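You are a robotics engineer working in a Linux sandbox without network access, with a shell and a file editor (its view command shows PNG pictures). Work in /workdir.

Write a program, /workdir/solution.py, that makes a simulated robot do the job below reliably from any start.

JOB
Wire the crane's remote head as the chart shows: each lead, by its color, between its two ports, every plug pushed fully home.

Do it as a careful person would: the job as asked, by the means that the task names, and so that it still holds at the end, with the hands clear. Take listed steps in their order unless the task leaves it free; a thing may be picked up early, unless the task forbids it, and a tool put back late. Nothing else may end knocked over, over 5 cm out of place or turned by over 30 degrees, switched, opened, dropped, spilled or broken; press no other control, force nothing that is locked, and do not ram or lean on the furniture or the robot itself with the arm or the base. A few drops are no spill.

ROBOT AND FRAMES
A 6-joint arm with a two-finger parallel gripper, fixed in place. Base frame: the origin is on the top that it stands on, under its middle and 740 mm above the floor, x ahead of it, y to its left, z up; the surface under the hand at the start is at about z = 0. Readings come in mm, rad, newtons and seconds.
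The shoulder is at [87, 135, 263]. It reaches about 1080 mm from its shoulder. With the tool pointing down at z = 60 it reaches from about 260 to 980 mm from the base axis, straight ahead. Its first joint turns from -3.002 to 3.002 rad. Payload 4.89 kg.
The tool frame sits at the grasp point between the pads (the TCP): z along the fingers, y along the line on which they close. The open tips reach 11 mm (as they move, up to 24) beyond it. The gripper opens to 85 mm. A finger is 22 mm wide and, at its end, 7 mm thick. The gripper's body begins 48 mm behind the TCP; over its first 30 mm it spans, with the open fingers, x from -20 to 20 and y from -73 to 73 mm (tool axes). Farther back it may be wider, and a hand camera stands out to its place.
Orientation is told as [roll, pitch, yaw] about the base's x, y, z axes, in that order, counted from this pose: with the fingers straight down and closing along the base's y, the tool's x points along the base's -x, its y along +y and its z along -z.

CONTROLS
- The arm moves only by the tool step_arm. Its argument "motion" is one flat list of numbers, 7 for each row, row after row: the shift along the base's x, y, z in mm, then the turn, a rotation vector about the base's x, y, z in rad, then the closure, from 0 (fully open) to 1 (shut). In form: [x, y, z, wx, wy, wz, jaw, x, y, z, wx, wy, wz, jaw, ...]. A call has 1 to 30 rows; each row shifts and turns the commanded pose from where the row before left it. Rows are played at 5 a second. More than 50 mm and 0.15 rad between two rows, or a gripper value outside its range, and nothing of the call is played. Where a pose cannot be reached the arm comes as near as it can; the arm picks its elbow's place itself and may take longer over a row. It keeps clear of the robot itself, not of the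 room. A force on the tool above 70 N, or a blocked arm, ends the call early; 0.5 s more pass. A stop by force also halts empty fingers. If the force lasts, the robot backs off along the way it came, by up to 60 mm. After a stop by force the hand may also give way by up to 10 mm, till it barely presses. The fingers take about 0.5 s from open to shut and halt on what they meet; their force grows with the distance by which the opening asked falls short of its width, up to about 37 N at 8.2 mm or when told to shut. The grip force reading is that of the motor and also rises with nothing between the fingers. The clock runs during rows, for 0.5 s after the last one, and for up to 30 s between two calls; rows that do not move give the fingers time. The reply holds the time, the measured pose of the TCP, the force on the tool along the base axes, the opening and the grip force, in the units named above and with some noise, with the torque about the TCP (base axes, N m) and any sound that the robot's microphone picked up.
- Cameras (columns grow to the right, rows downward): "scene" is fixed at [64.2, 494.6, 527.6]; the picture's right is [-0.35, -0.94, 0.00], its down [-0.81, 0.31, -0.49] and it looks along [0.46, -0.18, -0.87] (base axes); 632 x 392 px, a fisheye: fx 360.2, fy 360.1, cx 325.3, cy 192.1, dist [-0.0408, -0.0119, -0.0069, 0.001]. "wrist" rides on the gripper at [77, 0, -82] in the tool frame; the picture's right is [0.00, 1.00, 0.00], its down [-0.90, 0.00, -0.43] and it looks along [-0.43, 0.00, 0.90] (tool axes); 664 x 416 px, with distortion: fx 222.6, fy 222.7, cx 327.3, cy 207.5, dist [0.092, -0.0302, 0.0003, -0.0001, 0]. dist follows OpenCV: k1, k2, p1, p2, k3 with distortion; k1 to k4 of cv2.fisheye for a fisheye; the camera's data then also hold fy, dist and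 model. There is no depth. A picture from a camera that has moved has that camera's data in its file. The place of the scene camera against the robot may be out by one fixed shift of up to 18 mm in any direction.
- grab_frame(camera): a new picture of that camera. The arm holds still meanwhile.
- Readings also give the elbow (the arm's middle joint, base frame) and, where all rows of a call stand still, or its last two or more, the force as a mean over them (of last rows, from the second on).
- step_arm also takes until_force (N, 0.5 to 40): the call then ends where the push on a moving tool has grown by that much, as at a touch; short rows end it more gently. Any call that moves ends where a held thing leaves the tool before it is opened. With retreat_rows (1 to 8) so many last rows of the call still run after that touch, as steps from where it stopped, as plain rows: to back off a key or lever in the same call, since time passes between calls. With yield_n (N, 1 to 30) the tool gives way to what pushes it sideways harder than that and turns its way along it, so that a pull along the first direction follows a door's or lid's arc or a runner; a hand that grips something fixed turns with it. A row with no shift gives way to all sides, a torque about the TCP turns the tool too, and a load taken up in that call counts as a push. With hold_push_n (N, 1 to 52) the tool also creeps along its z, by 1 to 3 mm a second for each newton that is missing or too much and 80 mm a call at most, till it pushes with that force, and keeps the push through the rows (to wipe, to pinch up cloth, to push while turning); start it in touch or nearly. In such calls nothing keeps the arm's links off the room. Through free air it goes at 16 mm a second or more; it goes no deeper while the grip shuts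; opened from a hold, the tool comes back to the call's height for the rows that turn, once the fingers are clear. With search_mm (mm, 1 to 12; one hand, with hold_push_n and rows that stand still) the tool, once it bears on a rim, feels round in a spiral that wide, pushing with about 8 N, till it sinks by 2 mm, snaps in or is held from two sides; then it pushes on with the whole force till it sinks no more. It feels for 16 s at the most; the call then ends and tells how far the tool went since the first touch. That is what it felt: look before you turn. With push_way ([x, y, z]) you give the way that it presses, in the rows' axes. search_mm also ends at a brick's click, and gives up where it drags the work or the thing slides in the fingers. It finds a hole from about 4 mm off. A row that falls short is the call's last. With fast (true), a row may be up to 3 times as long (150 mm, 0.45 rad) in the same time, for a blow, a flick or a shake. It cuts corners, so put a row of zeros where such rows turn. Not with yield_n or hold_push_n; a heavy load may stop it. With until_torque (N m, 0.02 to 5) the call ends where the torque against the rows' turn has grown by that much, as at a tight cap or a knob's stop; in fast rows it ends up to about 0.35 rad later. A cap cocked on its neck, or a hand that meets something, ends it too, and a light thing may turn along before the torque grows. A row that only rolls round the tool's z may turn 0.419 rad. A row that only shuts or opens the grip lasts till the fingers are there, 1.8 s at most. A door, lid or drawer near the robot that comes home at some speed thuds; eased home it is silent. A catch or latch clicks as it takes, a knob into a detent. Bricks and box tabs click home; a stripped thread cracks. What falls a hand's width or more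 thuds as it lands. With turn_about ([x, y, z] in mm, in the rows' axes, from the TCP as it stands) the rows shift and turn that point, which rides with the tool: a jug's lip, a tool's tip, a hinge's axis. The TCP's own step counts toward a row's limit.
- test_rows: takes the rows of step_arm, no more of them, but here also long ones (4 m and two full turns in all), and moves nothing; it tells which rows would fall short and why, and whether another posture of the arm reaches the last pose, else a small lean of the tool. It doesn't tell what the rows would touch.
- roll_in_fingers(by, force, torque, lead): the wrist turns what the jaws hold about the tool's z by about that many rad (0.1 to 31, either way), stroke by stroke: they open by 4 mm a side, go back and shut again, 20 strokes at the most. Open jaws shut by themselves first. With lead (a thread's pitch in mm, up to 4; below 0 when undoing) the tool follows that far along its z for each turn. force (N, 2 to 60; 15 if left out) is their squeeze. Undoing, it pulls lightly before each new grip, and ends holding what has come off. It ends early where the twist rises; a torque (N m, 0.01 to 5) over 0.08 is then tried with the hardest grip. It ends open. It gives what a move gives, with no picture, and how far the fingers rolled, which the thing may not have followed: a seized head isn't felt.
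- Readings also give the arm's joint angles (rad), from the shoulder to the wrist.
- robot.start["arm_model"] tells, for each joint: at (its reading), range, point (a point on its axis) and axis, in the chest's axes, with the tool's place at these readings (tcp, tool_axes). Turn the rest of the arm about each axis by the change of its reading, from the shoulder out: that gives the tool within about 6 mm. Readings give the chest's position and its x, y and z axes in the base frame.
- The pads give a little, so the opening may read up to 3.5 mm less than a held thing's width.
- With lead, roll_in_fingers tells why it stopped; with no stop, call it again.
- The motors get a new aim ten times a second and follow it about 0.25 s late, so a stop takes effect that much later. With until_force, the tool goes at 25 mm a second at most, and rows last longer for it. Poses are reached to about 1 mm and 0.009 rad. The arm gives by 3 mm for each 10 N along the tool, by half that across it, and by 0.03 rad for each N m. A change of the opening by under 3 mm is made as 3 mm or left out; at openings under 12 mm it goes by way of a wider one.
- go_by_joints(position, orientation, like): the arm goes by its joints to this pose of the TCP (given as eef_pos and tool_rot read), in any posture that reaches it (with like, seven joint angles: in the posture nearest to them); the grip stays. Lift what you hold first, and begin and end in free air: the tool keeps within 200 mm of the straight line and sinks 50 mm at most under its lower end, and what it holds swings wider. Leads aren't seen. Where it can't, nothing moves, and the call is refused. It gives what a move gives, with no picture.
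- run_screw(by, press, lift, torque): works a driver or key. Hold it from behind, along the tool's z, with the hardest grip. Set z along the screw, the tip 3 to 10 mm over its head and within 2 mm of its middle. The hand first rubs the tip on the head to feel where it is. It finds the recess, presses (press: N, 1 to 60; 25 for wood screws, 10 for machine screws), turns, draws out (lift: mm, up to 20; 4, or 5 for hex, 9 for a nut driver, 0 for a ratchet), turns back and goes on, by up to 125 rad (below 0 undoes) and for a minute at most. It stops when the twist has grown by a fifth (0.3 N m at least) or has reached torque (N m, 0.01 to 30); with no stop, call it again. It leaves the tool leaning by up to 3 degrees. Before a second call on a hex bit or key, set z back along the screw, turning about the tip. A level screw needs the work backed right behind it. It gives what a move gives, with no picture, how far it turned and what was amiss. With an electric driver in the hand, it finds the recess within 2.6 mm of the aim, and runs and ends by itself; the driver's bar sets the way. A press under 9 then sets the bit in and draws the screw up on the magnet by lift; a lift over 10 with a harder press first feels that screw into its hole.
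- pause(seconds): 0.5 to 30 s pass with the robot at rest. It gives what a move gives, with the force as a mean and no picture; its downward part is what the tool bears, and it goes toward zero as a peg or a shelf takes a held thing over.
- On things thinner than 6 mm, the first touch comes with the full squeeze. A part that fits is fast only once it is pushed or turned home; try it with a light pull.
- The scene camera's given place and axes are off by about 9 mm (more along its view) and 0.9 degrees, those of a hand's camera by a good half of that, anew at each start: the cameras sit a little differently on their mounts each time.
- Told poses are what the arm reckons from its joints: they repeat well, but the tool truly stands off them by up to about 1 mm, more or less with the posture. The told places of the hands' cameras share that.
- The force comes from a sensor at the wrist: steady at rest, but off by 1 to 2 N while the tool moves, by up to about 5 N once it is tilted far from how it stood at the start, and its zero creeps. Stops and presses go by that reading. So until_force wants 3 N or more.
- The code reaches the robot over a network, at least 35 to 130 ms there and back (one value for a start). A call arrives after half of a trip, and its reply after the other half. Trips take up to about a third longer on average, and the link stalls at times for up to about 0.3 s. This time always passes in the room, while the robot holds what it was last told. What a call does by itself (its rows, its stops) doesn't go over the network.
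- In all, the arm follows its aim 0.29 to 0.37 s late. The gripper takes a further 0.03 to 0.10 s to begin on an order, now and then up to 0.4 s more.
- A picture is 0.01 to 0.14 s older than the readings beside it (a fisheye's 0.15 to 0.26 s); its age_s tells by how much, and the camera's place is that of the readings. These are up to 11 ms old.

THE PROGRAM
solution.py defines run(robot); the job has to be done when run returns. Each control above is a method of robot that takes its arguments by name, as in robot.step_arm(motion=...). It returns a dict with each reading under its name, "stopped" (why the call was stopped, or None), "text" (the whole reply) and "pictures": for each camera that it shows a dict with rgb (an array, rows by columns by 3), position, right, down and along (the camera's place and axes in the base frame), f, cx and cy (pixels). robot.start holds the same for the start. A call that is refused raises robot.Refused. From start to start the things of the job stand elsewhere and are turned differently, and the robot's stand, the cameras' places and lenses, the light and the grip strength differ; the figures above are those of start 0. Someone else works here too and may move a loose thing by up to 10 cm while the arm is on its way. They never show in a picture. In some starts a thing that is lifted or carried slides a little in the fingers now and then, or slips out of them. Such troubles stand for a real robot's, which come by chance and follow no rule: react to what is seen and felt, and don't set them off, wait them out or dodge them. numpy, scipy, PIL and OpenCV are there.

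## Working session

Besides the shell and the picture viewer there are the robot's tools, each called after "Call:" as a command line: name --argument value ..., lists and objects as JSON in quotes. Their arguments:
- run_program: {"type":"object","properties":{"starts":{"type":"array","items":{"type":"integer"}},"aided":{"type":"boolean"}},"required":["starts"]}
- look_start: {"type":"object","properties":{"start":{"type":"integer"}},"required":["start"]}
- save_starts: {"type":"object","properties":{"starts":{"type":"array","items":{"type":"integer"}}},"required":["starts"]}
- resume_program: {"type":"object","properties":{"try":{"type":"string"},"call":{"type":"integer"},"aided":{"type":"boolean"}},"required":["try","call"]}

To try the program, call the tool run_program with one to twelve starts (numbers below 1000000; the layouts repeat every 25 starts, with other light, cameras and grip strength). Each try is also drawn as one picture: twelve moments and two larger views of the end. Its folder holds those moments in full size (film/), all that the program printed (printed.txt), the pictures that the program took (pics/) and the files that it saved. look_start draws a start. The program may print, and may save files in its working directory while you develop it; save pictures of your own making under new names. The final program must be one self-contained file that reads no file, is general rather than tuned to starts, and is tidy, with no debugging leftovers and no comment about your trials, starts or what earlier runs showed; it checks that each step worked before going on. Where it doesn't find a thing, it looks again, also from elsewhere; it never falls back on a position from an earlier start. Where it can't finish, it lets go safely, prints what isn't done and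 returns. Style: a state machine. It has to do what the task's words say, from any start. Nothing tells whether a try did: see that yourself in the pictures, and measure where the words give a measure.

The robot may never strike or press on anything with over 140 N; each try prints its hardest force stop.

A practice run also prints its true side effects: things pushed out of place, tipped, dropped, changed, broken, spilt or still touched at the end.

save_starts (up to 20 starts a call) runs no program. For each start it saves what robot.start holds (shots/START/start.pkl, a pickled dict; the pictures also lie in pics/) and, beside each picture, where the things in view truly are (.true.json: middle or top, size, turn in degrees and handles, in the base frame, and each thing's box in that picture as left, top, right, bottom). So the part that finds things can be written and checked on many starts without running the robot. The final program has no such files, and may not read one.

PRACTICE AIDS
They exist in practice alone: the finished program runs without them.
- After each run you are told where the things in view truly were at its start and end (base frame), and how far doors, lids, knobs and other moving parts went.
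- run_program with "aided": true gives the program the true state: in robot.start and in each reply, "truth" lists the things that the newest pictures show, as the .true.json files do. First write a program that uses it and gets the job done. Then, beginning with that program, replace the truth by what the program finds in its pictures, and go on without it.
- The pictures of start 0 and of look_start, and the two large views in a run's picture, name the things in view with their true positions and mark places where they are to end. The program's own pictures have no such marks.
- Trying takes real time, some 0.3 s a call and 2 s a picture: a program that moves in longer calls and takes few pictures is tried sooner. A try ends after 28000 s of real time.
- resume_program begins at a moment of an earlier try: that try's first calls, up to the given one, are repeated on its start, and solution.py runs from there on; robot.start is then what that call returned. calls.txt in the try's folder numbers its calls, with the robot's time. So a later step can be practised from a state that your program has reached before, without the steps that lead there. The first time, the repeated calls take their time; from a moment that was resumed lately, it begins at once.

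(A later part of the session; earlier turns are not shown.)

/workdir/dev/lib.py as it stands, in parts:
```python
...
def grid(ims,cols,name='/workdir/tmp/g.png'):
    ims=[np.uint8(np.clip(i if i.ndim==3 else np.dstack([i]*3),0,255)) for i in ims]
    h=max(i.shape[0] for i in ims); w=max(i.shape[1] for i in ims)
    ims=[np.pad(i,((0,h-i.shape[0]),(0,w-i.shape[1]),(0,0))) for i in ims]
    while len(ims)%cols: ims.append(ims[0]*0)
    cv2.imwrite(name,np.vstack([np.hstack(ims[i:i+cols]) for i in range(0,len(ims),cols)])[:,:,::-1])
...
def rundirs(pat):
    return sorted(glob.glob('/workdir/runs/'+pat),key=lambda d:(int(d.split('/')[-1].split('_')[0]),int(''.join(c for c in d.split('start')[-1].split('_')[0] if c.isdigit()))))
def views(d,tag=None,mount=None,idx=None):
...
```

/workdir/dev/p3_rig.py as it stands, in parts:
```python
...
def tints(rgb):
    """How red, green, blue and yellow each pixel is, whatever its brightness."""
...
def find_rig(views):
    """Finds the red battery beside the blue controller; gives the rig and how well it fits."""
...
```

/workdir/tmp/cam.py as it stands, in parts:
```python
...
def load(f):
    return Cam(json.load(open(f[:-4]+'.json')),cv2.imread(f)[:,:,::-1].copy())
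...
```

```bash
cd /workdir; ls; ls dev tmp runs | head -150; cat dev/p1_base.py dev/p2_arm.py dev/p3_rig.py
```

```text
dev
pics
runs
shots
solution.py
start0
tmp
dev:
__pycache__
lib.py
p1_base.py
p2_arm.py
p3_rig.py
xa.py

runs:
002_start1
004_start0
005_start0
006_start0
007_start0
008_start10
008_start18
008_start27
010_start1
011_start0
011_start10
011_start11
011_start12
011_start2
011_start3
011_start4
011_start5
011_start6
011_start7
011_start8
011_start9
012_start13
012_start14
012_start15
012_start16
012_start17
012_start18
012_start19
012_start20
012_start21
012_start22
012_start23
012_start24

tmp:
cal0.npy
cam.py
g.png
g2.png
grid.py
m0.png
m1.png
m2.png
m3.png
m4.png
mont.py
mont2.py
t1.py
t2.py
t3.py
t4.py
t5.py
"""Wires the crane's remote head: four leads, eight plugs, each pushed home in its port.

Lengths are in mm and angles in rad. The rig frame has its origin on the table under the middle
of the controller's front, u along the row of devices toward the battery, v out of the fronts.
"""
from dataclasses import dataclass

import cv2
import numpy as np
from scipy.optimize import least_squares, minimize
from scipy.spatial.transform import Rotation

UP = np.array([0.0, 0.0, 1.0])
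TOOL_DOWN = np.diag([-1.0, 1.0, -1.0])
FULL_OPENING = 85.0
CAMERA_PLACE = np.array([77.0, 0.0, -82.0])
CAMERA_AXES = np.array([[0.0, -0.9026, -0.4305], [1.0, 0.0, 0.0], [0.0, -0.4305, 0.9026]])


def wrap(angle):
    return (angle + np.pi) % (2 * np.pi) - np.pi


def heading(angle):
    return np.array([np.cos(angle), np.sin(angle), 0.0])


def turned(yaw, lean=0.0, roll=0.0):
    """Axes whose x points along yaw, raised by lean, and rolled about itself."""
    return Rotation.from_euler("ZYX", [yaw, -lean, roll]).as_matrix()


def ramp(value, low, high):
    return np.clip((value - low) / (high - low), 0.0, 1.0)


def finger_reach(opening):
    """How far the fingertips stand beyond the TCP."""
    return np.interp(opening, [0, 20, 40, 60, 75, 85], [24.0, 23.9, 22.6, 19.5, 15.2, 11.0])


# ---------------------------------------------------------------- camera


class View:
    """A wrist picture with the camera's pose, reckoned from the tool and the mount's error."""

    def __init__(self, picture, tcp, opening, mount):
        self.rgb = picture["rgb"]
        self.tcp = np.array(tcp, float)
        self.opening = opening
        self.mount = mount
        told = np.array([picture["right"], picture["down"], picture["along"]]).T
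        self.tool = Rotation.from_matrix(told @ CAMERA_AXES.T).as_matrix()
        self.focal = np.array([picture["f"], picture["fy"]])
        self.middle = np.array([picture["cx"], picture["cy"]])
        self.dist = np.array(picture["dist"], float)

    @property
    def place(self):
        return self.tcp + self.tool @ (CAMERA_PLACE + self.mount[:3])

    def project_tool(self, points):
        """Pixels of points in the tool frame; those outside the lens's field go to (-99, -99)."""
        axes = CAMERA_AXES @ Rotation.from_rotvec(self.mount[3:]).as_matrix()
        local = (points - CAMERA_PLACE - self.mount[:3]) @ axes
        depth = np.maximum(local[..., 2], 1e-3)
        x, y = local[..., 0] / depth, local[..., 1] / depth
        square = x * x + y * y
        k1, k2, p1, p2, k3 = self.dist
        gain = 1 + square * (k1 + square * (k2 + square * k3))
        pixels = np.stack([x * gain + 2 * p1 * x * y + p2 * (square + 2 * x * x),
                           y * gain + 2 * p2 * x * y + p1 * (square + 2 * y * y)], -1)
        return np.where((square < 3.0)[..., None], pixels * self.focal + self.middle, -99.0)

    def project(self, points):
        return self.project_tool((points - self.tcp) @ self.tool)

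    def clear(self):
        """1 where the picture shows the room, 0 where the gripper may be in the way."""
        mask = np.ones(self.rgb.shape[:2], np.float32)
        outline = np.array([[-5, -6], [22, -6], [38, 10], [66, 48], [104, 56], [170, 84], [340, 165], [340, 250],
                            [self.opening / 2.5 - 14, 250], [-6, 55]])
        for side in (-1, 1):
            tip = self.project_tool(np.array([11, side * self.opening / 2, finger_reach(self.opening)]))
            cv2.fillPoly(mask, [np.int32(tip + outline * [side, 1])], 0)
        mask[-40:] = 0
        return mask


def sample(image, pixels, border=0.0):
    """The image's values at a row or a grid of pixels, interpolated."""
    grid = np.float32(pixels).reshape(-1, pixels.shape[-2], 2)
    values = cv2.remap(image, grid, None, cv2.INTER_LINEAR, borderValue=(border,) * 3)
    return values.reshape(pixels.shape[:-1] + image.shape[2:])


# ---------------------------------------------------------------- arm


class Arm:
    """Moves the tool by place and (yaw, lean, roll), with the yaw counted without wrapping."""

    def __init__(self, robot):
        self.robot = robot
        self.reading = robot.start
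        self.mount = np.zeros(6)
        self.closure = 1 - self.opening / FULL_OPENING
        self.aim = self.place
        self.aim_axes = self.axes
        joints = self.reading["joint angles"]
        self.angles = np.array([joints[0] - joints[-1], 0.0, 0.0])
        self.angles = self.measured_angles()

    @property
    def place(self):
        return np.array(self.reading["eef_pos"], float)

    @property
    def axes(self):
        return Rotation.from_euler("xyz", self.reading["tool_rot"]).as_matrix()

    @property
    def opening(self):
        return self.reading["grip_width"]

    @property
    def force(self):
        return np.array(self.reading["contact_force"], float)

    def measured_angles(self):
        yaw, dip, roll = Rotation.from_matrix(self.axes).as_euler("ZYX")
        return np.array([self.angles[0] + wrap(yaw - self.angles[0]), -dip, roll])

    @staticmethod
    def free_yaw(place):
        """The yaw at which the last joint is in the middle of its range, with the tool at place."""
        return np.arctan2(place[1], place[0]) - np.arcsin(min(1.0, 145 / np.hypot(*place[:2])))

    def yaw_near(self, yaw, place):
        middle = self.free_yaw(place)
        return middle + wrap(yaw - middle)

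    def play(self, rows, **options):
        """Plays rows of shift and turn, and keeps track of the commanded pose."""
        rows = np.array(rows, float).reshape(-1, 6)
        motion = np.c_[rows, np.full(len(rows), np.clip(self.closure, 0, 1))]
        self.reading = self.robot.step_arm(motion=motion.ravel().tolist(), **options)
        begin = self.aim
        for row in rows:
            self.aim = self.aim + row[:3]
            self.aim_axes = Rotation.from_rotvec(row[3:]).as_matrix() @ self.aim_axes
        stopped = self.reading["stopped"]
        way = self.aim - begin
        if stopped and "row's line" in stopped and way.any():
            self.aim = begin + way * np.dot(self.place - begin, way) / np.dot(way, way)
        lag = self.place - self.aim
        twist = Rotation.from_matrix(self.axes @ self.aim_axes.T).as_rotvec()
        share = 0.25 if way.any() and np.linalg.norm(self.force) < 3 else 0.0
        if stopped and ("row's line" not in stopped or np.linalg.norm(lag) > 3 or rows[:, 3:].any()):
            share = 1.0
        self.aim = self.aim + share * lag
        self.aim_axes = Rotation.from_rotvec(share * twist).as_matrix() @ self.aim_axes
        return not stopped

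    def move(self, place, angles=None, step=40.0, turn=0.13, **options):
        """Goes straight to a pose; False if the move was stopped on the way."""
        place = np.array(place, float)
        angles = self.angles if angles is None else np.pad(np.float64(angles), (0, 3 - len(angles)))
        first, start = self.angles, self.aim
        count = int(max(np.linalg.norm(place - start) / step, np.abs(angles - first).sum() / turn)) + 1
        for done in range(0, count, 28):
            rows, at, axes = [], self.aim, self.aim_axes
            for share in np.arange(done + 1, min(done + 28, count) + 1) / count:
                self.angles = first + share * (angles - first)
                goal, goal_axes = start + share * (place - start), turned(*self.angles)
                spin = Rotation.from_matrix(goal_axes @ axes.T).as_rotvec()
                spin *= min(1.0, 0.149 / max(np.linalg.norm(spin), 1e-9))
                rows.append(np.r_[goal - at, spin])
                at, axes = goal, Rotation.from_rotvec(spin).as_matrix() @ axes
            if not self.play(rows + [np.zeros(6)], **options):
                joints = self.reading["joint angles"]
                self.angles = np.array([joints[0] - joints[-1], 0.0, 0.0])
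                self.angles = self.measured_angles()
                return False
        return True

    def shift(self, offset, **options):
        return self.move(self.aim + offset, **options)

    def set_opening(self, opening):
        self.closure = 1 - opening / FULL_OPENING
        self.play(np.zeros((2, 6)))

    def look(self):
        picture = self.robot.grab_frame(camera="wrist")["pictures"]["wrist"]
        return View(picture, self.place, self.opening, self.mount)


# ---------------------------------------------------------------- the row of devices

DEVICE_TOP = 76.0
DEVICE_DEPTH = 118.0


@dataclass
class Rig:
    origin: np.ndarray
    angle: float

    def point(self, u, v, z=0.0):
        u, v, z = (np.asarray(a, float)[..., None] for a in np.broadcast_arrays(u, v, z))
        return self.origin + u * heading(self.angle) + v * heading(self.angle + np.pi / 2) + z * UP

    def local(self, points):
        return (points - self.origin) @ turned(self.angle)

    @property
    def inward(self):
        """The yaw of a plug that points into a port."""
        return self.angle - np.pi / 2


def tints(rgb):
    """How red, green, blue and yellow each pixel is, whatever its brightness."""
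    red, green, blue = cv2.split(cv2.GaussianBlur(np.float32(rgb), (0, 0), 0.6))
    total = red + green + blue + 20
    return {"red": (red - np.maximum(green, blue)) / total,
            "green": (green - np.maximum(red, blue)) / total,
            "blue": (blue - (2 * red + green) / 3) / total,
            "yellow": (np.minimum(red, green) - blue) / total}


def find_rig(views):
    """Finds the red battery beside the blue controller; gives the rig and how well it fits."""
    cell, reach = 5.0, 50
    x, y = np.meshgrid(np.arange(-400, 1150, cell), np.arange(-1150, 1150, cell))
    grid = np.stack([x, y, np.full_like(x, DEVICE_TOP)], -1)
    layers = {"red": [], "blue": []}
    for view in views:
        tint, clear, pixels = tints(view.rgb), view.clear(), view.project(grid)
        layers["red"].append(sample(ramp(tint["red"], 0.10, 0.20) * clear, pixels))
        layers["blue"].append(sample(ramp(tint["blue"], 0.04, 0.12) * clear, pixels))
    agreed = {name: np.sort(layer, 0)[-2] for name, layer in layers.items()}
    offsets = np.stack(np.meshgrid(*[np.arange(-reach, reach + 1) * cell] * 2), -1)
    best = (0.0, None)
    for angle in np.radians(np.arange(-180, 180, 4)):
        u, v = np.moveaxis(offsets @ turned(angle)[:2, :2], -1, 0)
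        scores = []
        for name, middle, half in (("red", 140, 42), ("blue", -25, 89)):
            outside = np.maximum(np.abs(u - middle) - half, np.abs(v) - DEVICE_DEPTH / 2)
            top, rim = outside < 0, (outside >= 0) & (outside < 35)
            kernel = np.float32(top / top.sum() - rim / rim.sum())
            scores.append(cv2.filter2D(agreed[name], -1, kernel, borderType=cv2.BORDER_CONSTANT))
        score = np.minimum(*scores) + 0.5 * np.maximum(*scores) * (np.minimum(*scores) > 0.1)
        at = np.unravel_index(score.argmax(), score.shape)
        if score[at] > best[0]:
            origin = Rig(grid[at] * [1, 1, 0], angle).point(-25, DEVICE_DEPTH / 2)
            best = (score[at] / 1.0, Rig(origin, angle))
    return best[1], best[0]
```

```bash
cd /workdir; cat dev/lib.py; cat solution.py; cat dev/xa.py; cat tmp/t2.py
```

```text
import glob,os,pickle,sys
for _f in sorted(glob.glob('/workdir/dev/p[0-9]*.py')):
    exec(compile(open(_f).read(),_f,'exec'))
def oldviews(d):
    out=[]
    for f in sorted(glob.glob(f'{d}/e*.pkl'),key=lambda f:int(f.split('/e')[-1][:-4])):
        o=pickle.load(open(f,'rb'))
        if 'wrist' in o['pictures']:
            v=View(o['pictures']['wrist'],o['reading']['eef_pos'],o['reading']['grip_width'],np.zeros(6)); v.truth=o.get('truth'); out.append(v)
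    return out
def grid(ims,cols,name='/workdir/tmp/g.png'):
    ims=[np.uint8(np.clip(i if i.ndim==3 else np.dstack([i]*3),0,255)) for i in ims]
    h=max(i.shape[0] for i in ims); w=max(i.shape[1] for i in ims)
    ims=[np.pad(i,((0,h-i.shape[0]),(0,w-i.shape[1]),(0,0))) for i in ims]
    while len(ims)%cols: ims.append(ims[0]*0)
    cv2.imwrite(name,np.vstack([np.hstack(ims[i:i+cols]) for i in range(0,len(ims),cols)])[:,:,::-1])
def label(im,t,y=14):
    im=np.ascontiguousarray(np.uint8(np.clip(im if im.ndim==3 else np.dstack([im]*3),0,255))); cv2.putText(im,str(t),(3,y),0,0.45,(255,0,255),1); return im
class Rec:
    """dev wrapper: logs each picture's readings and truth"""
    def __init__(s,robot):
        s.r=robot; s.start=robot.start; s.Refused=robot.Refused; s.last=robot.start; s.meta=[]; s.tag=''; s.truth=robot.start.get('truth'); s.calls=0; s.mount=np.zeros(6); s.log=open('moves.txt','w')
    def step_arm(s,**k):
        o=s.r.step_arm(**k); s.last=o; s.calls+=1
        ex=[l for l in o['text'].split('\n') if l.startswith(('heard','the tool went','mean force'))]
        print(s.calls,s.tag,'t',o['time'],len(k['motion'])//7,{a:b for a,b in k.items() if a!='motion'},o['eef_pos'],o['tool_rot'],'F',o['contact_force'],'w',o['grip_width'],o['grip_force'],'q7',o['joint angles'][-1],(o['stopped'] or '')[:90],ex,file=s.log,flush=True)
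        return o
    def __getattr__(s,n):
        f=getattr(s.r,n)
        def g(**k):
            s.calls+=1; return f(**k)
        return g
    def grab_frame(s,camera):
        o=s.r.grab_frame(camera=camera); s.calls+=1
        s.truth=o.get('truth')
        if camera=='wrist':
            s.meta.append(dict(tag=s.tag,tcp=s.last['eef_pos'],opening=s.last['grip_width'],truth=s.truth,call=s.calls,mount=np.array(s.mount)))
            pickle.dump(s.meta,open('meta.pkl','wb'))
            print(s.calls,'PIC',len(s.meta)-1,s.tag,file=s.log,flush=True)
        return o
import json
def rundirs(pat):
    return sorted(glob.glob('/workdir/runs/'+pat),key=lambda d:(int(d.split('/')[-1].split('_')[0]),int(''.join(c for c in d.split('start')[-1].split('_')[0] if c.isdigit()))))
def views(d,tag=None,mount=None,idx=None):
    meta=pickle.load(open(d+'/meta.pkl','rb')); fs=sorted(glob.glob(d+'/pics/*_wrist.png'),key=lambda f:int(f.split('/')[-1].split('_')[0]))[-len(meta):]
    out=[]
    for i,(m,f) in enumerate(zip(meta,fs)):
        if tag is not None and not m['tag'].startswith(tag): continue
        if idx is not None and i not in idx: continue
        p=json.load(open(f[:-4]+'.json')); p['rgb']=cv2.imread(f)[:,:,::-1].copy()
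        v=View(p,m['tcp'],m['opening'],m.get('mount',np.zeros(6)) if mount is None else mount); v.truth=m['truth']; v.tag=m['tag']; v.file=f; v.told=np.array(p['position']); v.i=i; out.append(v)
    return out
import sys; sys.path.insert(0,"/workdir")
from dev.lib import *
D=np.radians
def run(robot):
    r=Rec(robot); a=Arm(r); V=[]
    a.move([*a.place[:2],520])
    r.tag='look'
    for p,yaw,t in (((520,0,520),70,0),((520,0,520),0,10),((520,0,520),-80,25),((450,-30,520),-120,25)):
        a.move(p,(D(yaw),D(t))); V.append(a.look())
    rig,s=find_rig(V); pickle.dump((rig.origin,rig.angle,s),open('rig.pkl','wb'))
    if s<0.3: print('NO RIG'); return
    yaw=rig.inward
    a.move(rig.point(-110,230,500),(yaw,0))
    r.tag='survey'; T={}
    for u,v in ((-110,233),(110,233),(110,93),(-110,93),(-330,93),(-330,233)):
        a.move(rig.point(u,v,190),(yaw,0)); a.look()
        for t in r.truth: T[(t['name'],tuple(np.round(np.array(t['centre'])/20)))]=t
    r.tag='mid'
    for u in (-300,-110,80):
        a.move(rig.point(u,150,120),(yaw,D(42))); a.look()
    r.tag='close'
    for u in (165,60,0,-60,-155,-215,-275,-390):
        a.move(rig.point(u,70,85),(yaw,D(40))); a.look()
    a.move(rig.point(-300,150,150),(yaw,0)); a.closure=1-36/85
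    seen=[]
    for t in sorted([t for t in T.values() if 'plug' in t['name']],key=lambda t:t['name']):
        c=np.array(t['centre']); h=D(t['yaw']+90)
        if any(np.linalg.norm(c-q)<10 for q in seen): continue
        seen.append(c); c=c*[1,1,0]
        y=a.yaw_near(h,c)
        if t['name'][0] in 'rg': y=a.yaw_near(h+np.pi,c)
        a.move(a.aim*[1,1,0]+[0,0,130]); a.move(c+[0,0,130],(y,0))
        r.tag='plugA '+t['name']; a.move(c+30*heading(y)+[0,0,95]); a.look()
        r.tag='plugB '+t['name']; a.move(c-5*heading(h)+[0,0,62]); a.look()
    a.move(a.aim+[0,0,100])
    r.tag='shut'; a.set_opening(0); a.look()
import numpy as np, pickle, time
from scipy.spatial.transform import Rotation as Rot
R0=np.diag([-1.,1,-1]); D=np.radians
def tool(yaw,tilt=0.,roll=0.):
    return Rot.from_euler('z',yaw).as_matrix()@Rot.from_euler('y',-tilt).as_matrix()@Rot.from_euler('x',roll).as_matrix()@R0
def jaw(w): return float(np.clip(1-w/85,0,1))
class A:
    def __init__(s,robot,j=0.):
        s.r=robot; s.up(robot.start); s.jaw=j; s.n=0; s.v=True
    def up(s,o):
        s.o=o; s.p=np.array(o['eef_pos']); s.R=Rot.from_euler('xyz',o['tool_rot']).as_matrix()@R0
    def show(s,tag):
        o=s.o
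        ex=[l for l in o["text"].split("\n") if not l.startswith("stopped") and l.split(':')[0] not in ('time','eef_pos','tool_rot','contact_force','moment','grip_width','grip_force','joint angles','elbow','chest position','chest axes',"joints allow a turn about the tool's z of")]
        if s.v: print(tag,'t',o['time'],o['eef_pos'],o['tool_rot'],'F',o['contact_force'],'M',o['moment'],'w',o['grip_width'],o['grip_force'],(o["stopped"] or "")[:60],ex)
    def rows(s,rows,tag='rows',**k):
        o=s.r.step_arm(motion=[float(x) for r in rows for x in r],**k); s.up(o); s.show(tag); return o
    def go(s,p,R=None,step=40,**k):
        R=s.R if R is None else R
        d=np.array(p)-s.p; w=Rot.from_matrix(R@s.R.T).as_rotvec()
        n=min(30,int(max(np.linalg.norm(d)/step,np.linalg.norm(w)/0.14))+1)
        return s.rows([list(d/n)+list(w/n)+[s.jaw]]*n,'go %s'%np.round(p,1).tolist(),**k)
    def grip(s,j,n=2):
        s.jaw=j; return s.rows([[0]*6+[j]]*n,'grip %.2f'%j)
    def pic(s,cam='wrist'):
        o=s.r.grab_frame(camera=cam); s.n+=1
        o['reading']={k:v for k,v in s.o.items() if k not in('pictures','truth')}
        pickle.dump(o,open(f'e{s.n}.pkl','wb')); s.truth=o.get('truth')
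        return o
    def plugs(s,name):
        return [t for t in s.truth if t['name']==name+' plug']
    def pp(s,name):
        for t in s.plugs(name): print('   ',name,t['centre'],t['yaw'],t['tilt'],t['foot_top_z'])
from cam import *
from scipy.spatial.transform import Rotation as Rot
from scipy.optimize import least_squares
import itertools,time
O=[pickle.load(open(f'runs/006_start0/e{i}.pkl','rb')) for i in range(1,14)]
R0=np.diag([-1.,1,-1])
for o in O[5:]:
    w=o['pictures']['wrist']; r=o['reading']; R=Rot.from_euler('xyz',r['tool_rot']).as_matrix()@R0
    print(np.round(R.T@(w['position']-r['eef_pos']),2),np.round(Rot.from_matrix(R.T@np.array([w['right'],w['down'],w['along']]).T).as_rotvec(),4),w['position'],w['along'])
C=[Cam(o['pictures']['wrist']) for o in O[6:]]
sift=cv2.SIFT_create(contrastThreshold=0.02)
F=[]
for c in C:
    g=cv2.cvtColor(c.rgb,cv2.COLOR_RGB2GRAY); g=(np.sqrt(g/255.)*255).astype(np.uint8)
    k,d=sift.detectAndCompute(g,None); uv=np.array([p.pt for p in k])-0.25; F.append((c.ray(uv)@c.R.T,d)); print(len(k),end=' ')
M=[]
for i,j in itertools.combinations(range(len(C)),2):
    m=cv2.BFMatcher().knnMatch(F[i][1],F[j][1],k=2)
    for a,b in m:
        if a.distance<0.75*b.distance: M.append((i,j,*F[i][0][a.queryIdx],*F[j][0][a.trainIdx]))
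M=np.array(M); I,J=M[:,0].astype(int),M[:,1].astype(int)
Ps=np.array([c.p for c in C]); Rs=np.array([c.R.T for c in C])
def res(x,sel=slice(None)):
    dR=Rot.from_rotvec(x[3:]).as_matrix(); P=Ps+Rs@x[:3]; R=Rs@dR
    a=np.einsum('nij,nj->ni',R[I],M[:,2:5]); b=np.einsum('nij,nj->ni',R[J],M[:,5:8]); t=P[J]-P[I]
    n=np.cross(a,b); e=(n*t).sum(1)/np.sqrt((np.cross(t,a)**2).sum(1)+(np.cross(t,b)**2).sum(1))
    return e[sel]*222
sel=np.abs(res(np.zeros(6)))<8
print(len(M),sel.sum())
s=least_squares(res,np.zeros(6),args=(sel,),loss='cauchy',f_scale=2,x_scale=[1,1,1,.005,.005,.005])
s=least_squares(res,s.x,args=(sel,),loss='cauchy',f_scale=.4,x_scale=[1,1,1,.005,.005,.005])
print(s.x,np.median(np.abs(s.fun)),np.sqrt(np.diag(np.linalg.inv(s.jac.T@s.jac)))*.4)
np.save('tmp/cal0.npy',s.x)
def fix(c,x):
    c.p=c.p+c.R.T@x[:3]; c.R=(c.R.T@Rot.from_rotvec(x[3:]).as_matrix()).T; return c
P='runs/004_start0/pics/%03d_wrist.png'
C={i:fix(load(P%i),s.x) for i in (5,7,9,12,14,16,18,21,24,28,30,33)}
print('OUT',tri([C[9],C[12],C[14]],[(396,711-416),(1193-664,714-416),(640,1129-832)])[0])
print('cPAN',tri([C[9],C[12],C[14],C[16]],[(151,714-416),(948-664,711-416),(388,1126-832),(1237-664,1132-832)])[0])
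print('hTILT',tri([C[14],C[16],C[18],C[21]],[(66,1131-832),(914-664,1127-832),(366,1543-1248),(1198-664,1547-1248)])[0])
print('mV',tri([C[18],C[21]],[(103,1546-1248),(935-664,1543-1248)])[0])
```

```bash
cd /workdir; cat > tmp/a1.py <<'E'
from dev.lib import *
ims=[]
for d in ('011_start0','011_start5','012_start20'):
    for v in views('runs/'+d,'look'): ims.append(cv2.resize(v.rgb,None,fx=.7,fy=.7,interpolation=cv2.INTER_AREA))
grid(ims,4)
E
python tmp/a1.py
```

```text
(no output)
```

View /workdir/tmp/g.png

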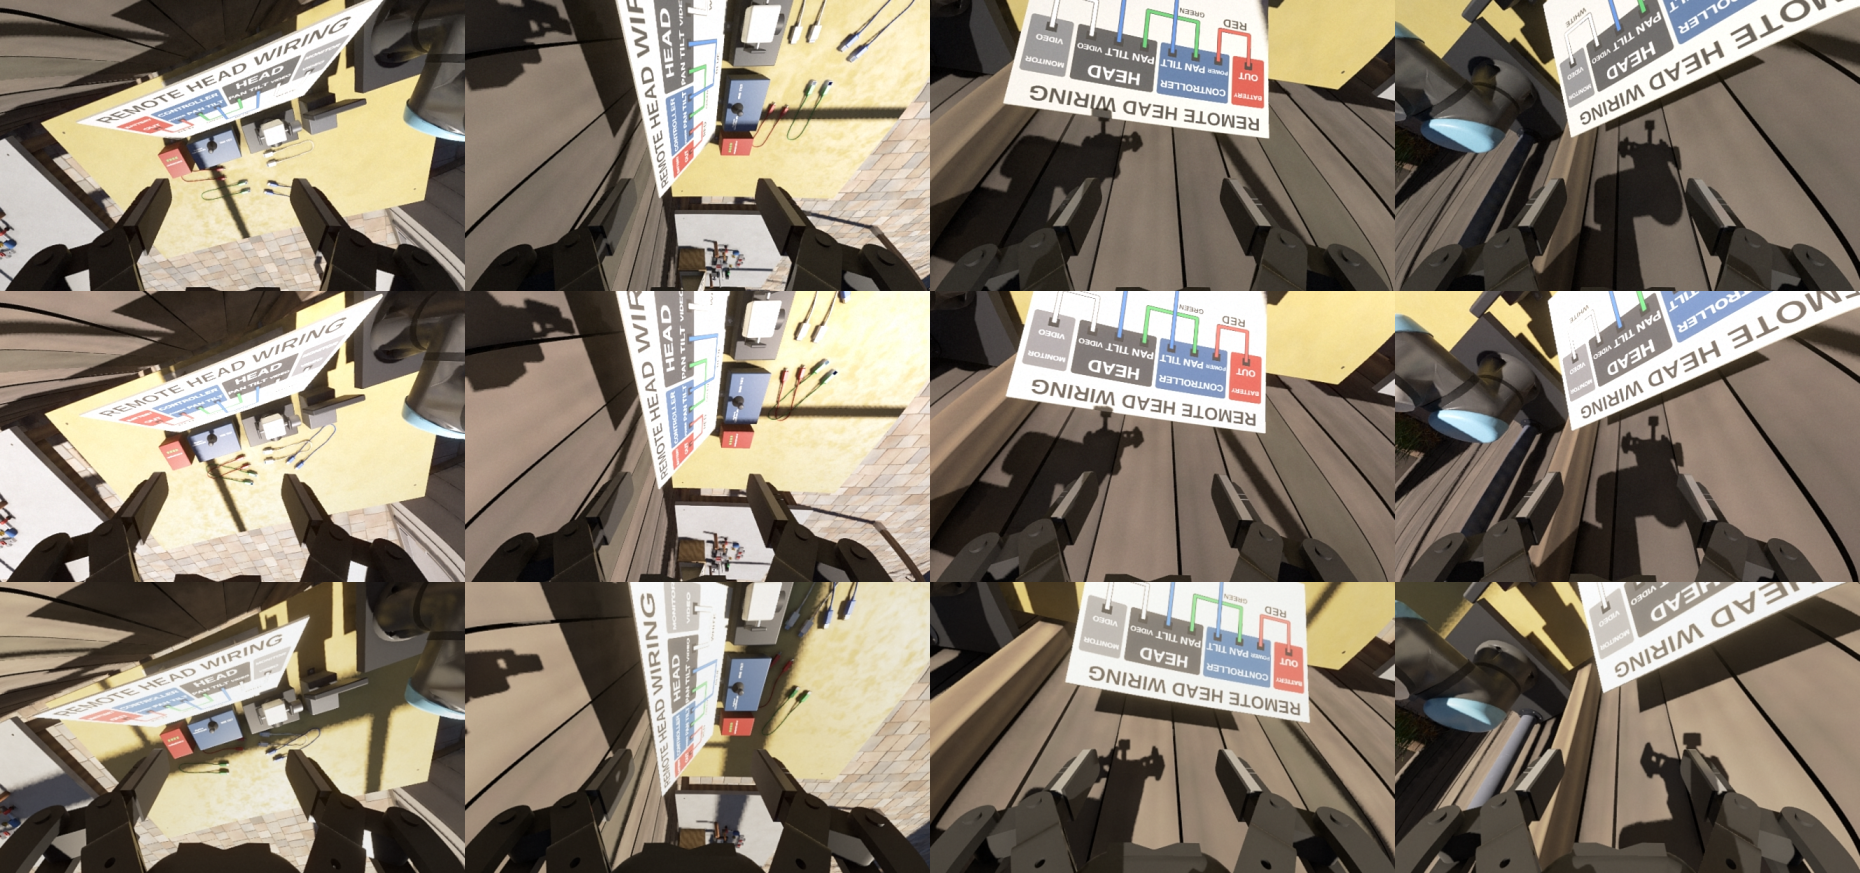

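```bash
cd /workdir; cat > tmp/a2.py <<'E'
from dev.lib import *
ds=rundirs('01[012]_*')
for d in ds:
    V=views(d,'look')
    T={}
    for v in V:
        for t in v.truth or []: T[t['name']]=t
    o,a,s=pickle.load(open(d+'/rig.pkl','rb'))
    if d==ds[0]: print(T.keys()); print([T[k] for k in T if 'plug' not in k])
    print(d[-12:],np.round(o[:2]),round(np.degrees(a)),round(s,2),[(k[:8],T[k]['centre'],T[k]['yaw']) for k in T if 'plug' not in k and 'lead' not in k][:6])
E
python tmp/a2.py
```

```text
dict_keys(['red lead', 'red plug', 'green lead', 'green plug', 'blue lead', 'blue plug', 'white lead', 'white plug'])
[{'name': 'red lead', 'centre': [246.0, -721.0, 3.0], 'corners': [[246.0, -634.0, 7.0], [197.0, -649.0, 7.0], [250.0, -791.0, 2.0], [285.0, -777.0, 2.0]], 'top_z': 7.0}, {'name': 'green lead', 'centre': [394.0, -791.0, 3.0], 'corners': [[398.0, -689.0, 7.0], [347.0, -700.0, 7.0], [393.0, -874.0, 2.0], [425.0, -869.0, 2.0]], 'top_z': 7.0}, {'name': 'blue lead', 'centre': [323.0, -379.0, 3.0], 'corners': [[335.0, -295.0, 2.0], [264.0, -461.0, 7.0], [312.0, -480.0, 7.0], [367.0, -311.0, 2.0]], 'top_z': 7.0}, {'name': 'white lead', 'centre': [335.0, -470.0, 10.0], 'corners': [[313.0, -408.0, 12.0], [304.0, -545.0, 7.0], [355.0, -555.0, 7.0], [364.0, -415.0, 3.0]], 'top_z': 23.0}]
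s/010_start1 [ 135. -667.] -92 0.78 []
s/011_start0 [635. 219.] 0 0.29 [('wiring c', [520.0, -18.0, 183.0], -180.0)]
s/011_start2 [630. 224.] 0 0.65 [('wiring c', [520.0, -18.0, 183.0], -180.0)]
s/011_start3 [ 573. -315.] -44 1.01 []
s/011_start4 [635. 219.] 0 0.9 [('wiring c', [541.0, -20.0, 183.0], 180.0)]
s/011_start5 [652. -12.] 92 0.03 [('wiring c', [520.0, -19.0, 183.0], 180.0)]
s/011_start6 [ 578. -330.] -44 1.05 []
s/011_start7 [ 230. -652.] -92 0.57 []
s/011_start8 [ 235. -662.] -92 0.68 []
s/011_start9 [ 235. -662.] -92 0.62 []
/011_start10 [ 240. -657.] -92 0.62 []
/011_start11 [ 235. -672.] -92 0.61 []
/011_start12 [ 128. -663.] -88 0.81 []
/012_start13 [ 240. -667.] -92 0.57 []
/012_start14 [ 235. -657.] -92 0.66 []
/012_start15 [ 240. -677.] -92 0.49 []
/012_start16 [ 175. -667.] -92 0.87 []
/012_start17 [ 230. -662.] -92 0.55 []
/012_start18 [ 573. -320.] -44 0.98 []
/012_start19 [ 235. -657.] -92 0.56 []
/012_start20 [635. 219.] 0 0.1 [('wiring c', [605.0, -14.0, 183.0], 178.0)]
/012_start21 [635. 219.] 0 0.48 [('wiring c', [520.0, -18.0, 183.0], -180.0)]
/012_start22 [ 235. -652.] -92 0.58 []
/012_start23 [ 240. -627.] -92 0.49 []
/012_start24 [ 573. -315.] -44 1.01 []
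```

```bash
cd /workdir; cat > tmp/a3.py <<'E'
from dev.lib import *
ims=[]
for d in ('011_start0','011_start5','012_start20','012_start21','012_start15','012_start23'):
    V=views('runs/'+d,'look')
    for v in (V[:2] if d[-2:] not in('15','23') else V[2:]):
        t=tints(v.rgb)
        ims.append(cv2.resize(v.rgb,None,fx=.7,fy=.7,interpolation=cv2.INTER_AREA))
        ims.append(cv2.resize(np.dstack([t['red']/0.2*255,t['green']*0,t['blue']/0.12*255]),None,fx=.7,fy=.7,interpolation=cv2.INTER_AREA))
grid(ims,4)
E
python tmp/a3.py
```

```text
(no output)
```

View /workdir/tmp/g.png

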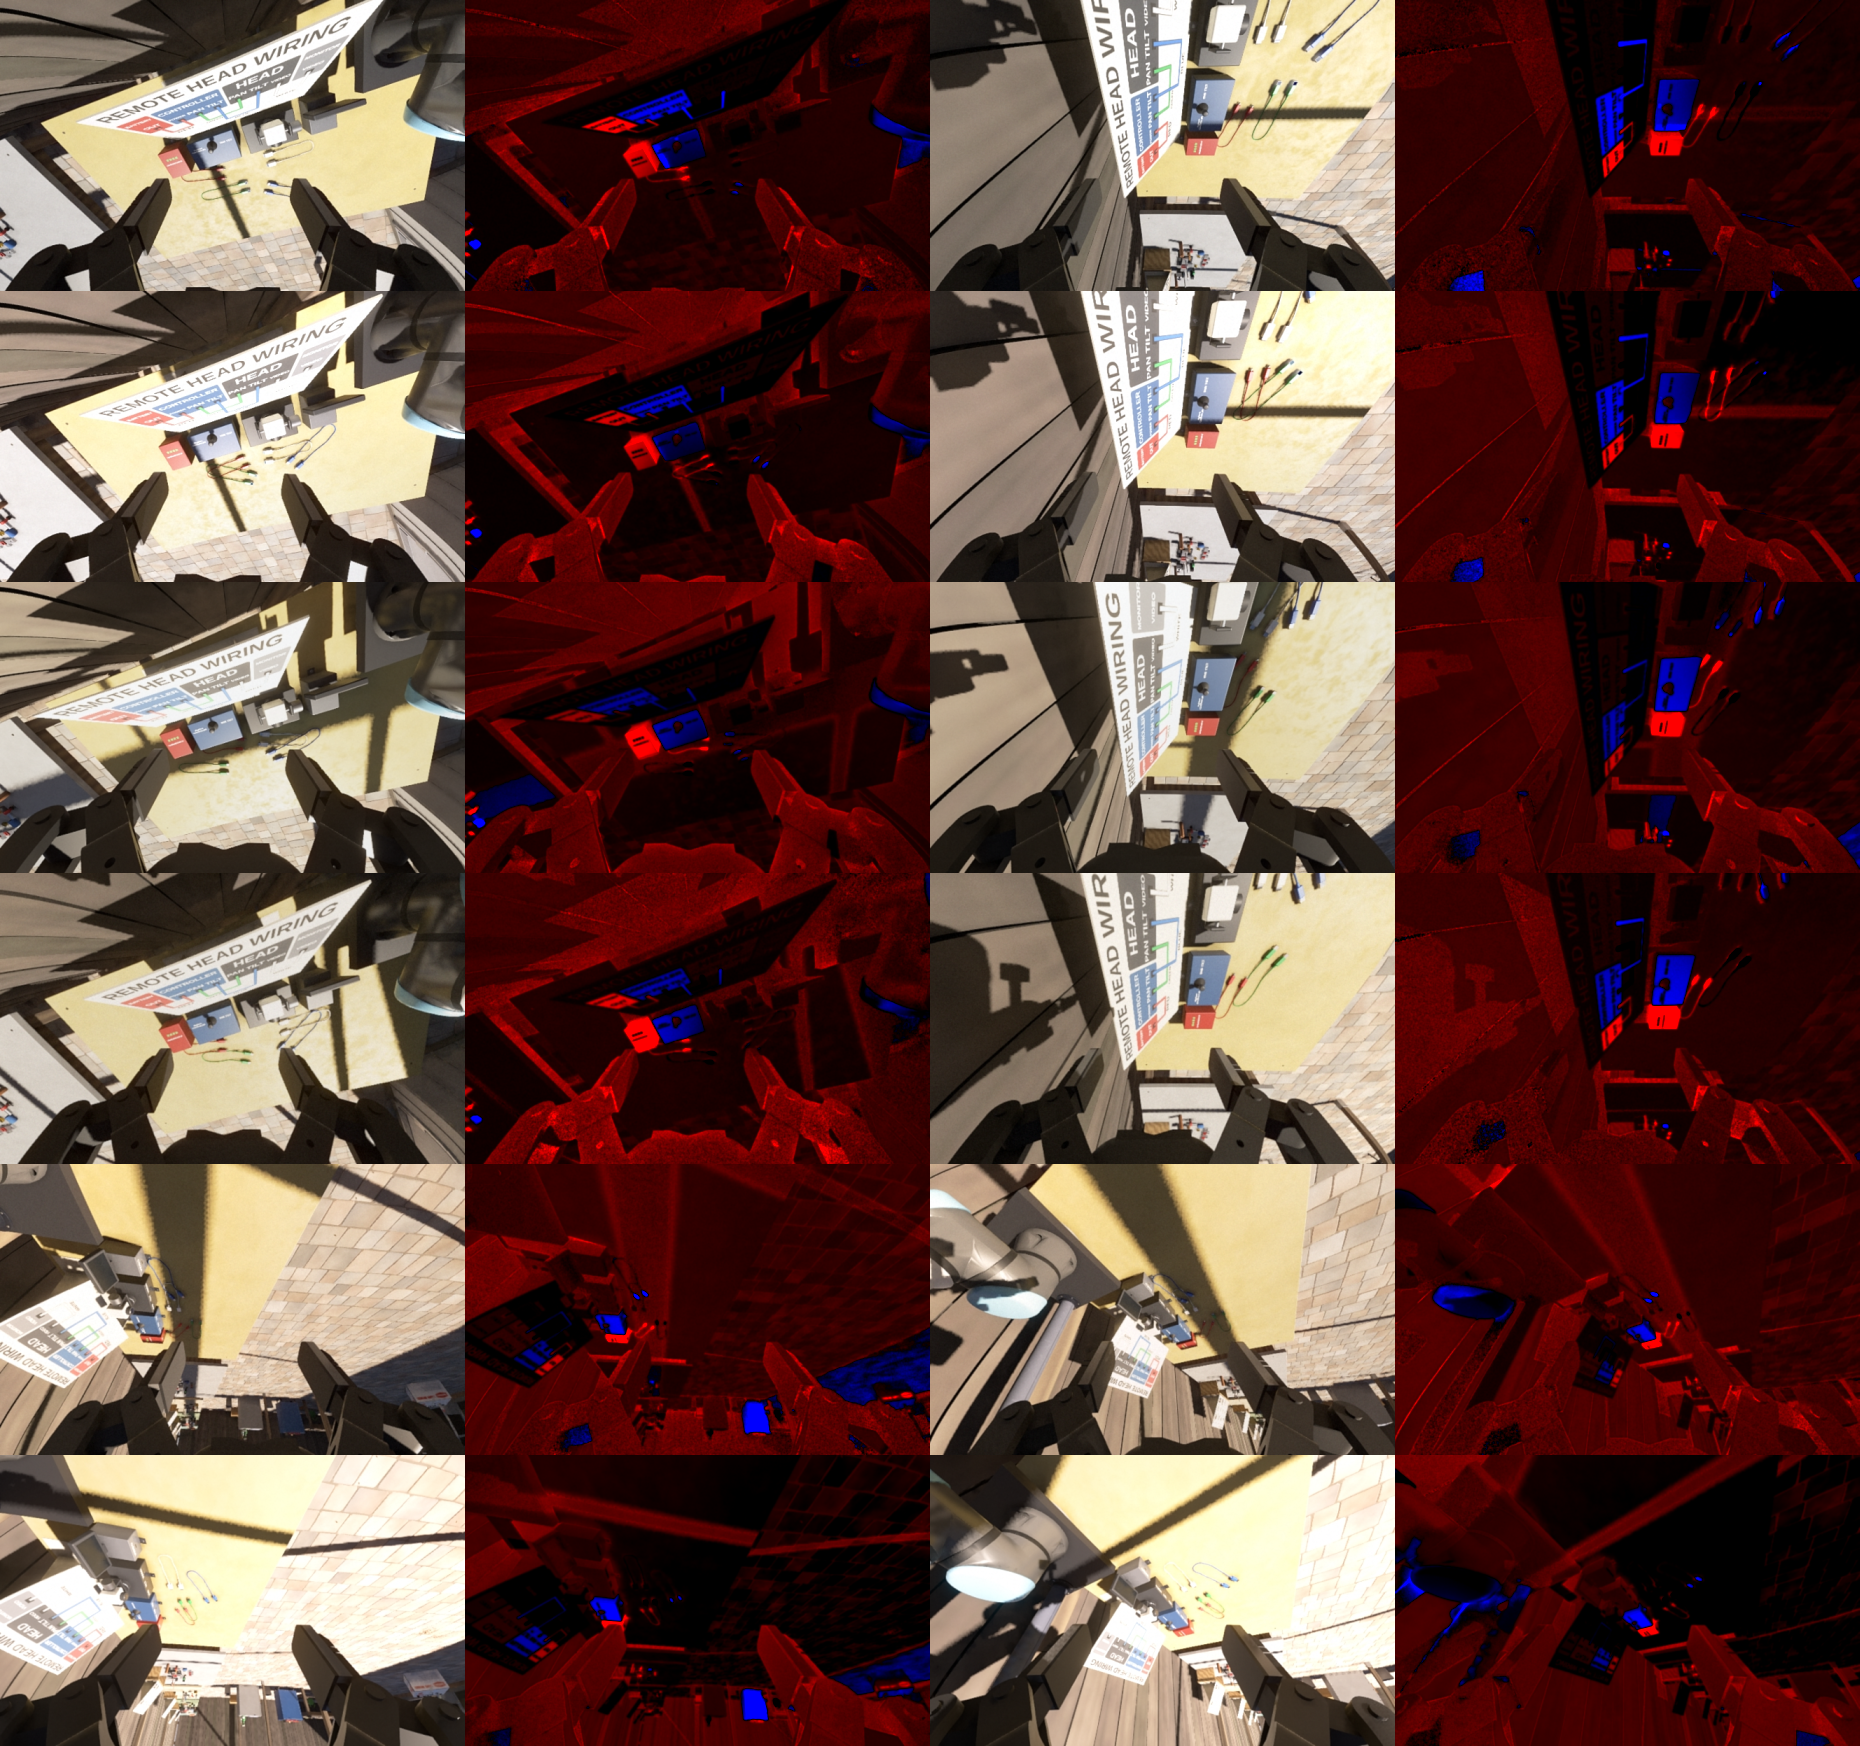

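```bash
cd /workdir; sed -i 's/ramp(tint\["red"\], 0.10, 0.20)/ramp(tint["red"], 0.08, 0.14)/; s/ramp(tint\["blue"\], 0.04, 0.12)/ramp(tint["blue"], 0.015, 0.05)/' dev/p3_rig.py; cat > tmp/a2.py <<'E'
from dev.lib import *
ds=rundirs('01[012]_*')
for d in ds:
    V=views(d,'look')
    o,a,s=pickle.load(open(d+'/rig.pkl','rb'))
    r,s2=find_rig(V)
    print(d[-12:],np.round(o[:2]),round(np.degrees(a)),round(s,2),np.round(r.origin[:2]),round(np.degrees(r.angle)),round(s2,2))
E
python tmp/a2.py
```

```text
s/010_start1 [ 135. -667.] -92 0.78 [ 135. -667.] -92 1.05
s/011_start0 [635. 219.] 0 0.29 [635. 224.] 0 0.82
s/011_start2 [630. 224.] 0 0.65 [630. 224.] 0 1.11
s/011_start3 [ 573. -315.] -44 1.01 [ 573. -315.] -44 1.09
s/011_start4 [635. 219.] 0 0.9 [630. 219.] 0 1.02
s/011_start5 [652. -12.] 92 0.03 [635. 224.] 0 0.6
s/011_start6 [ 578. -330.] -44 1.05 [ 578. -330.] -44 1.02
s/011_start7 [ 230. -652.] -92 0.57 [ 235. -652.] -92 0.73
s/011_start8 [ 235. -662.] -92 0.68 [ 246. -666.] -96 0.69
s/011_start9 [ 235. -662.] -92 0.62 [ 235. -662.] -92 0.71
/011_start10 [ 240. -657.] -92 0.62 [ 240. -657.] -92 0.69
/011_start11 [ 235. -672.] -92 0.61 [ 246. -676.] -96 0.68
/011_start12 [ 128. -663.] -88 0.81 [ 128. -663.] -88 1.08
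/012_start13 [ 240. -667.] -92 0.57 [ 251. -671.] -96 0.66
/012_start14 [ 235. -657.] -92 0.66 [ 235. -657.] -92 0.73
/012_start15 [ 240. -677.] -92 0.49 [ 246. -681.] -96 0.62
/012_start16 [ 175. -667.] -92 0.87 [ 175. -667.] -92 1.04
/012_start17 [ 230. -662.] -92 0.55 [ 230. -657.] -92 0.73
/012_start18 [ 573. -320.] -44 0.98 [ 578. -320.] -44 0.99
/012_start19 [ 235. -657.] -92 0.56 [ 240. -657.] -92 0.69
/012_start20 [635. 219.] 0 0.1 [630. 224.] 0 0.96
/012_start21 [635. 219.] 0 0.48 [635. 224.] 0 0.92
/012_start22 [ 235. -652.] -92 0.58 [ 235. -652.] -92 0.7
/012_start23 [ 240. -627.] -92 0.49 [ 240. -627.] -92 0.66
/012_start24 [ 573. -315.] -44 1.01 [ 578. -315.] -44 1.06
```

```bash
cd /workdir; cat > tmp/a4.py <<'E'
from dev.lib import *
ims=[]
for d in ('010_start1','011_start2','011_start7','012_start15'):
    V=views('runs/'+d)
    for i in (5,11,15,19): ims.append(cv2.resize(V[i].rgb,None,fx=.75,fy=.75,interpolation=cv2.INTER_AREA))
grid(ims,4)
E
python tmp/a4.py
```

```text
(no output)
```

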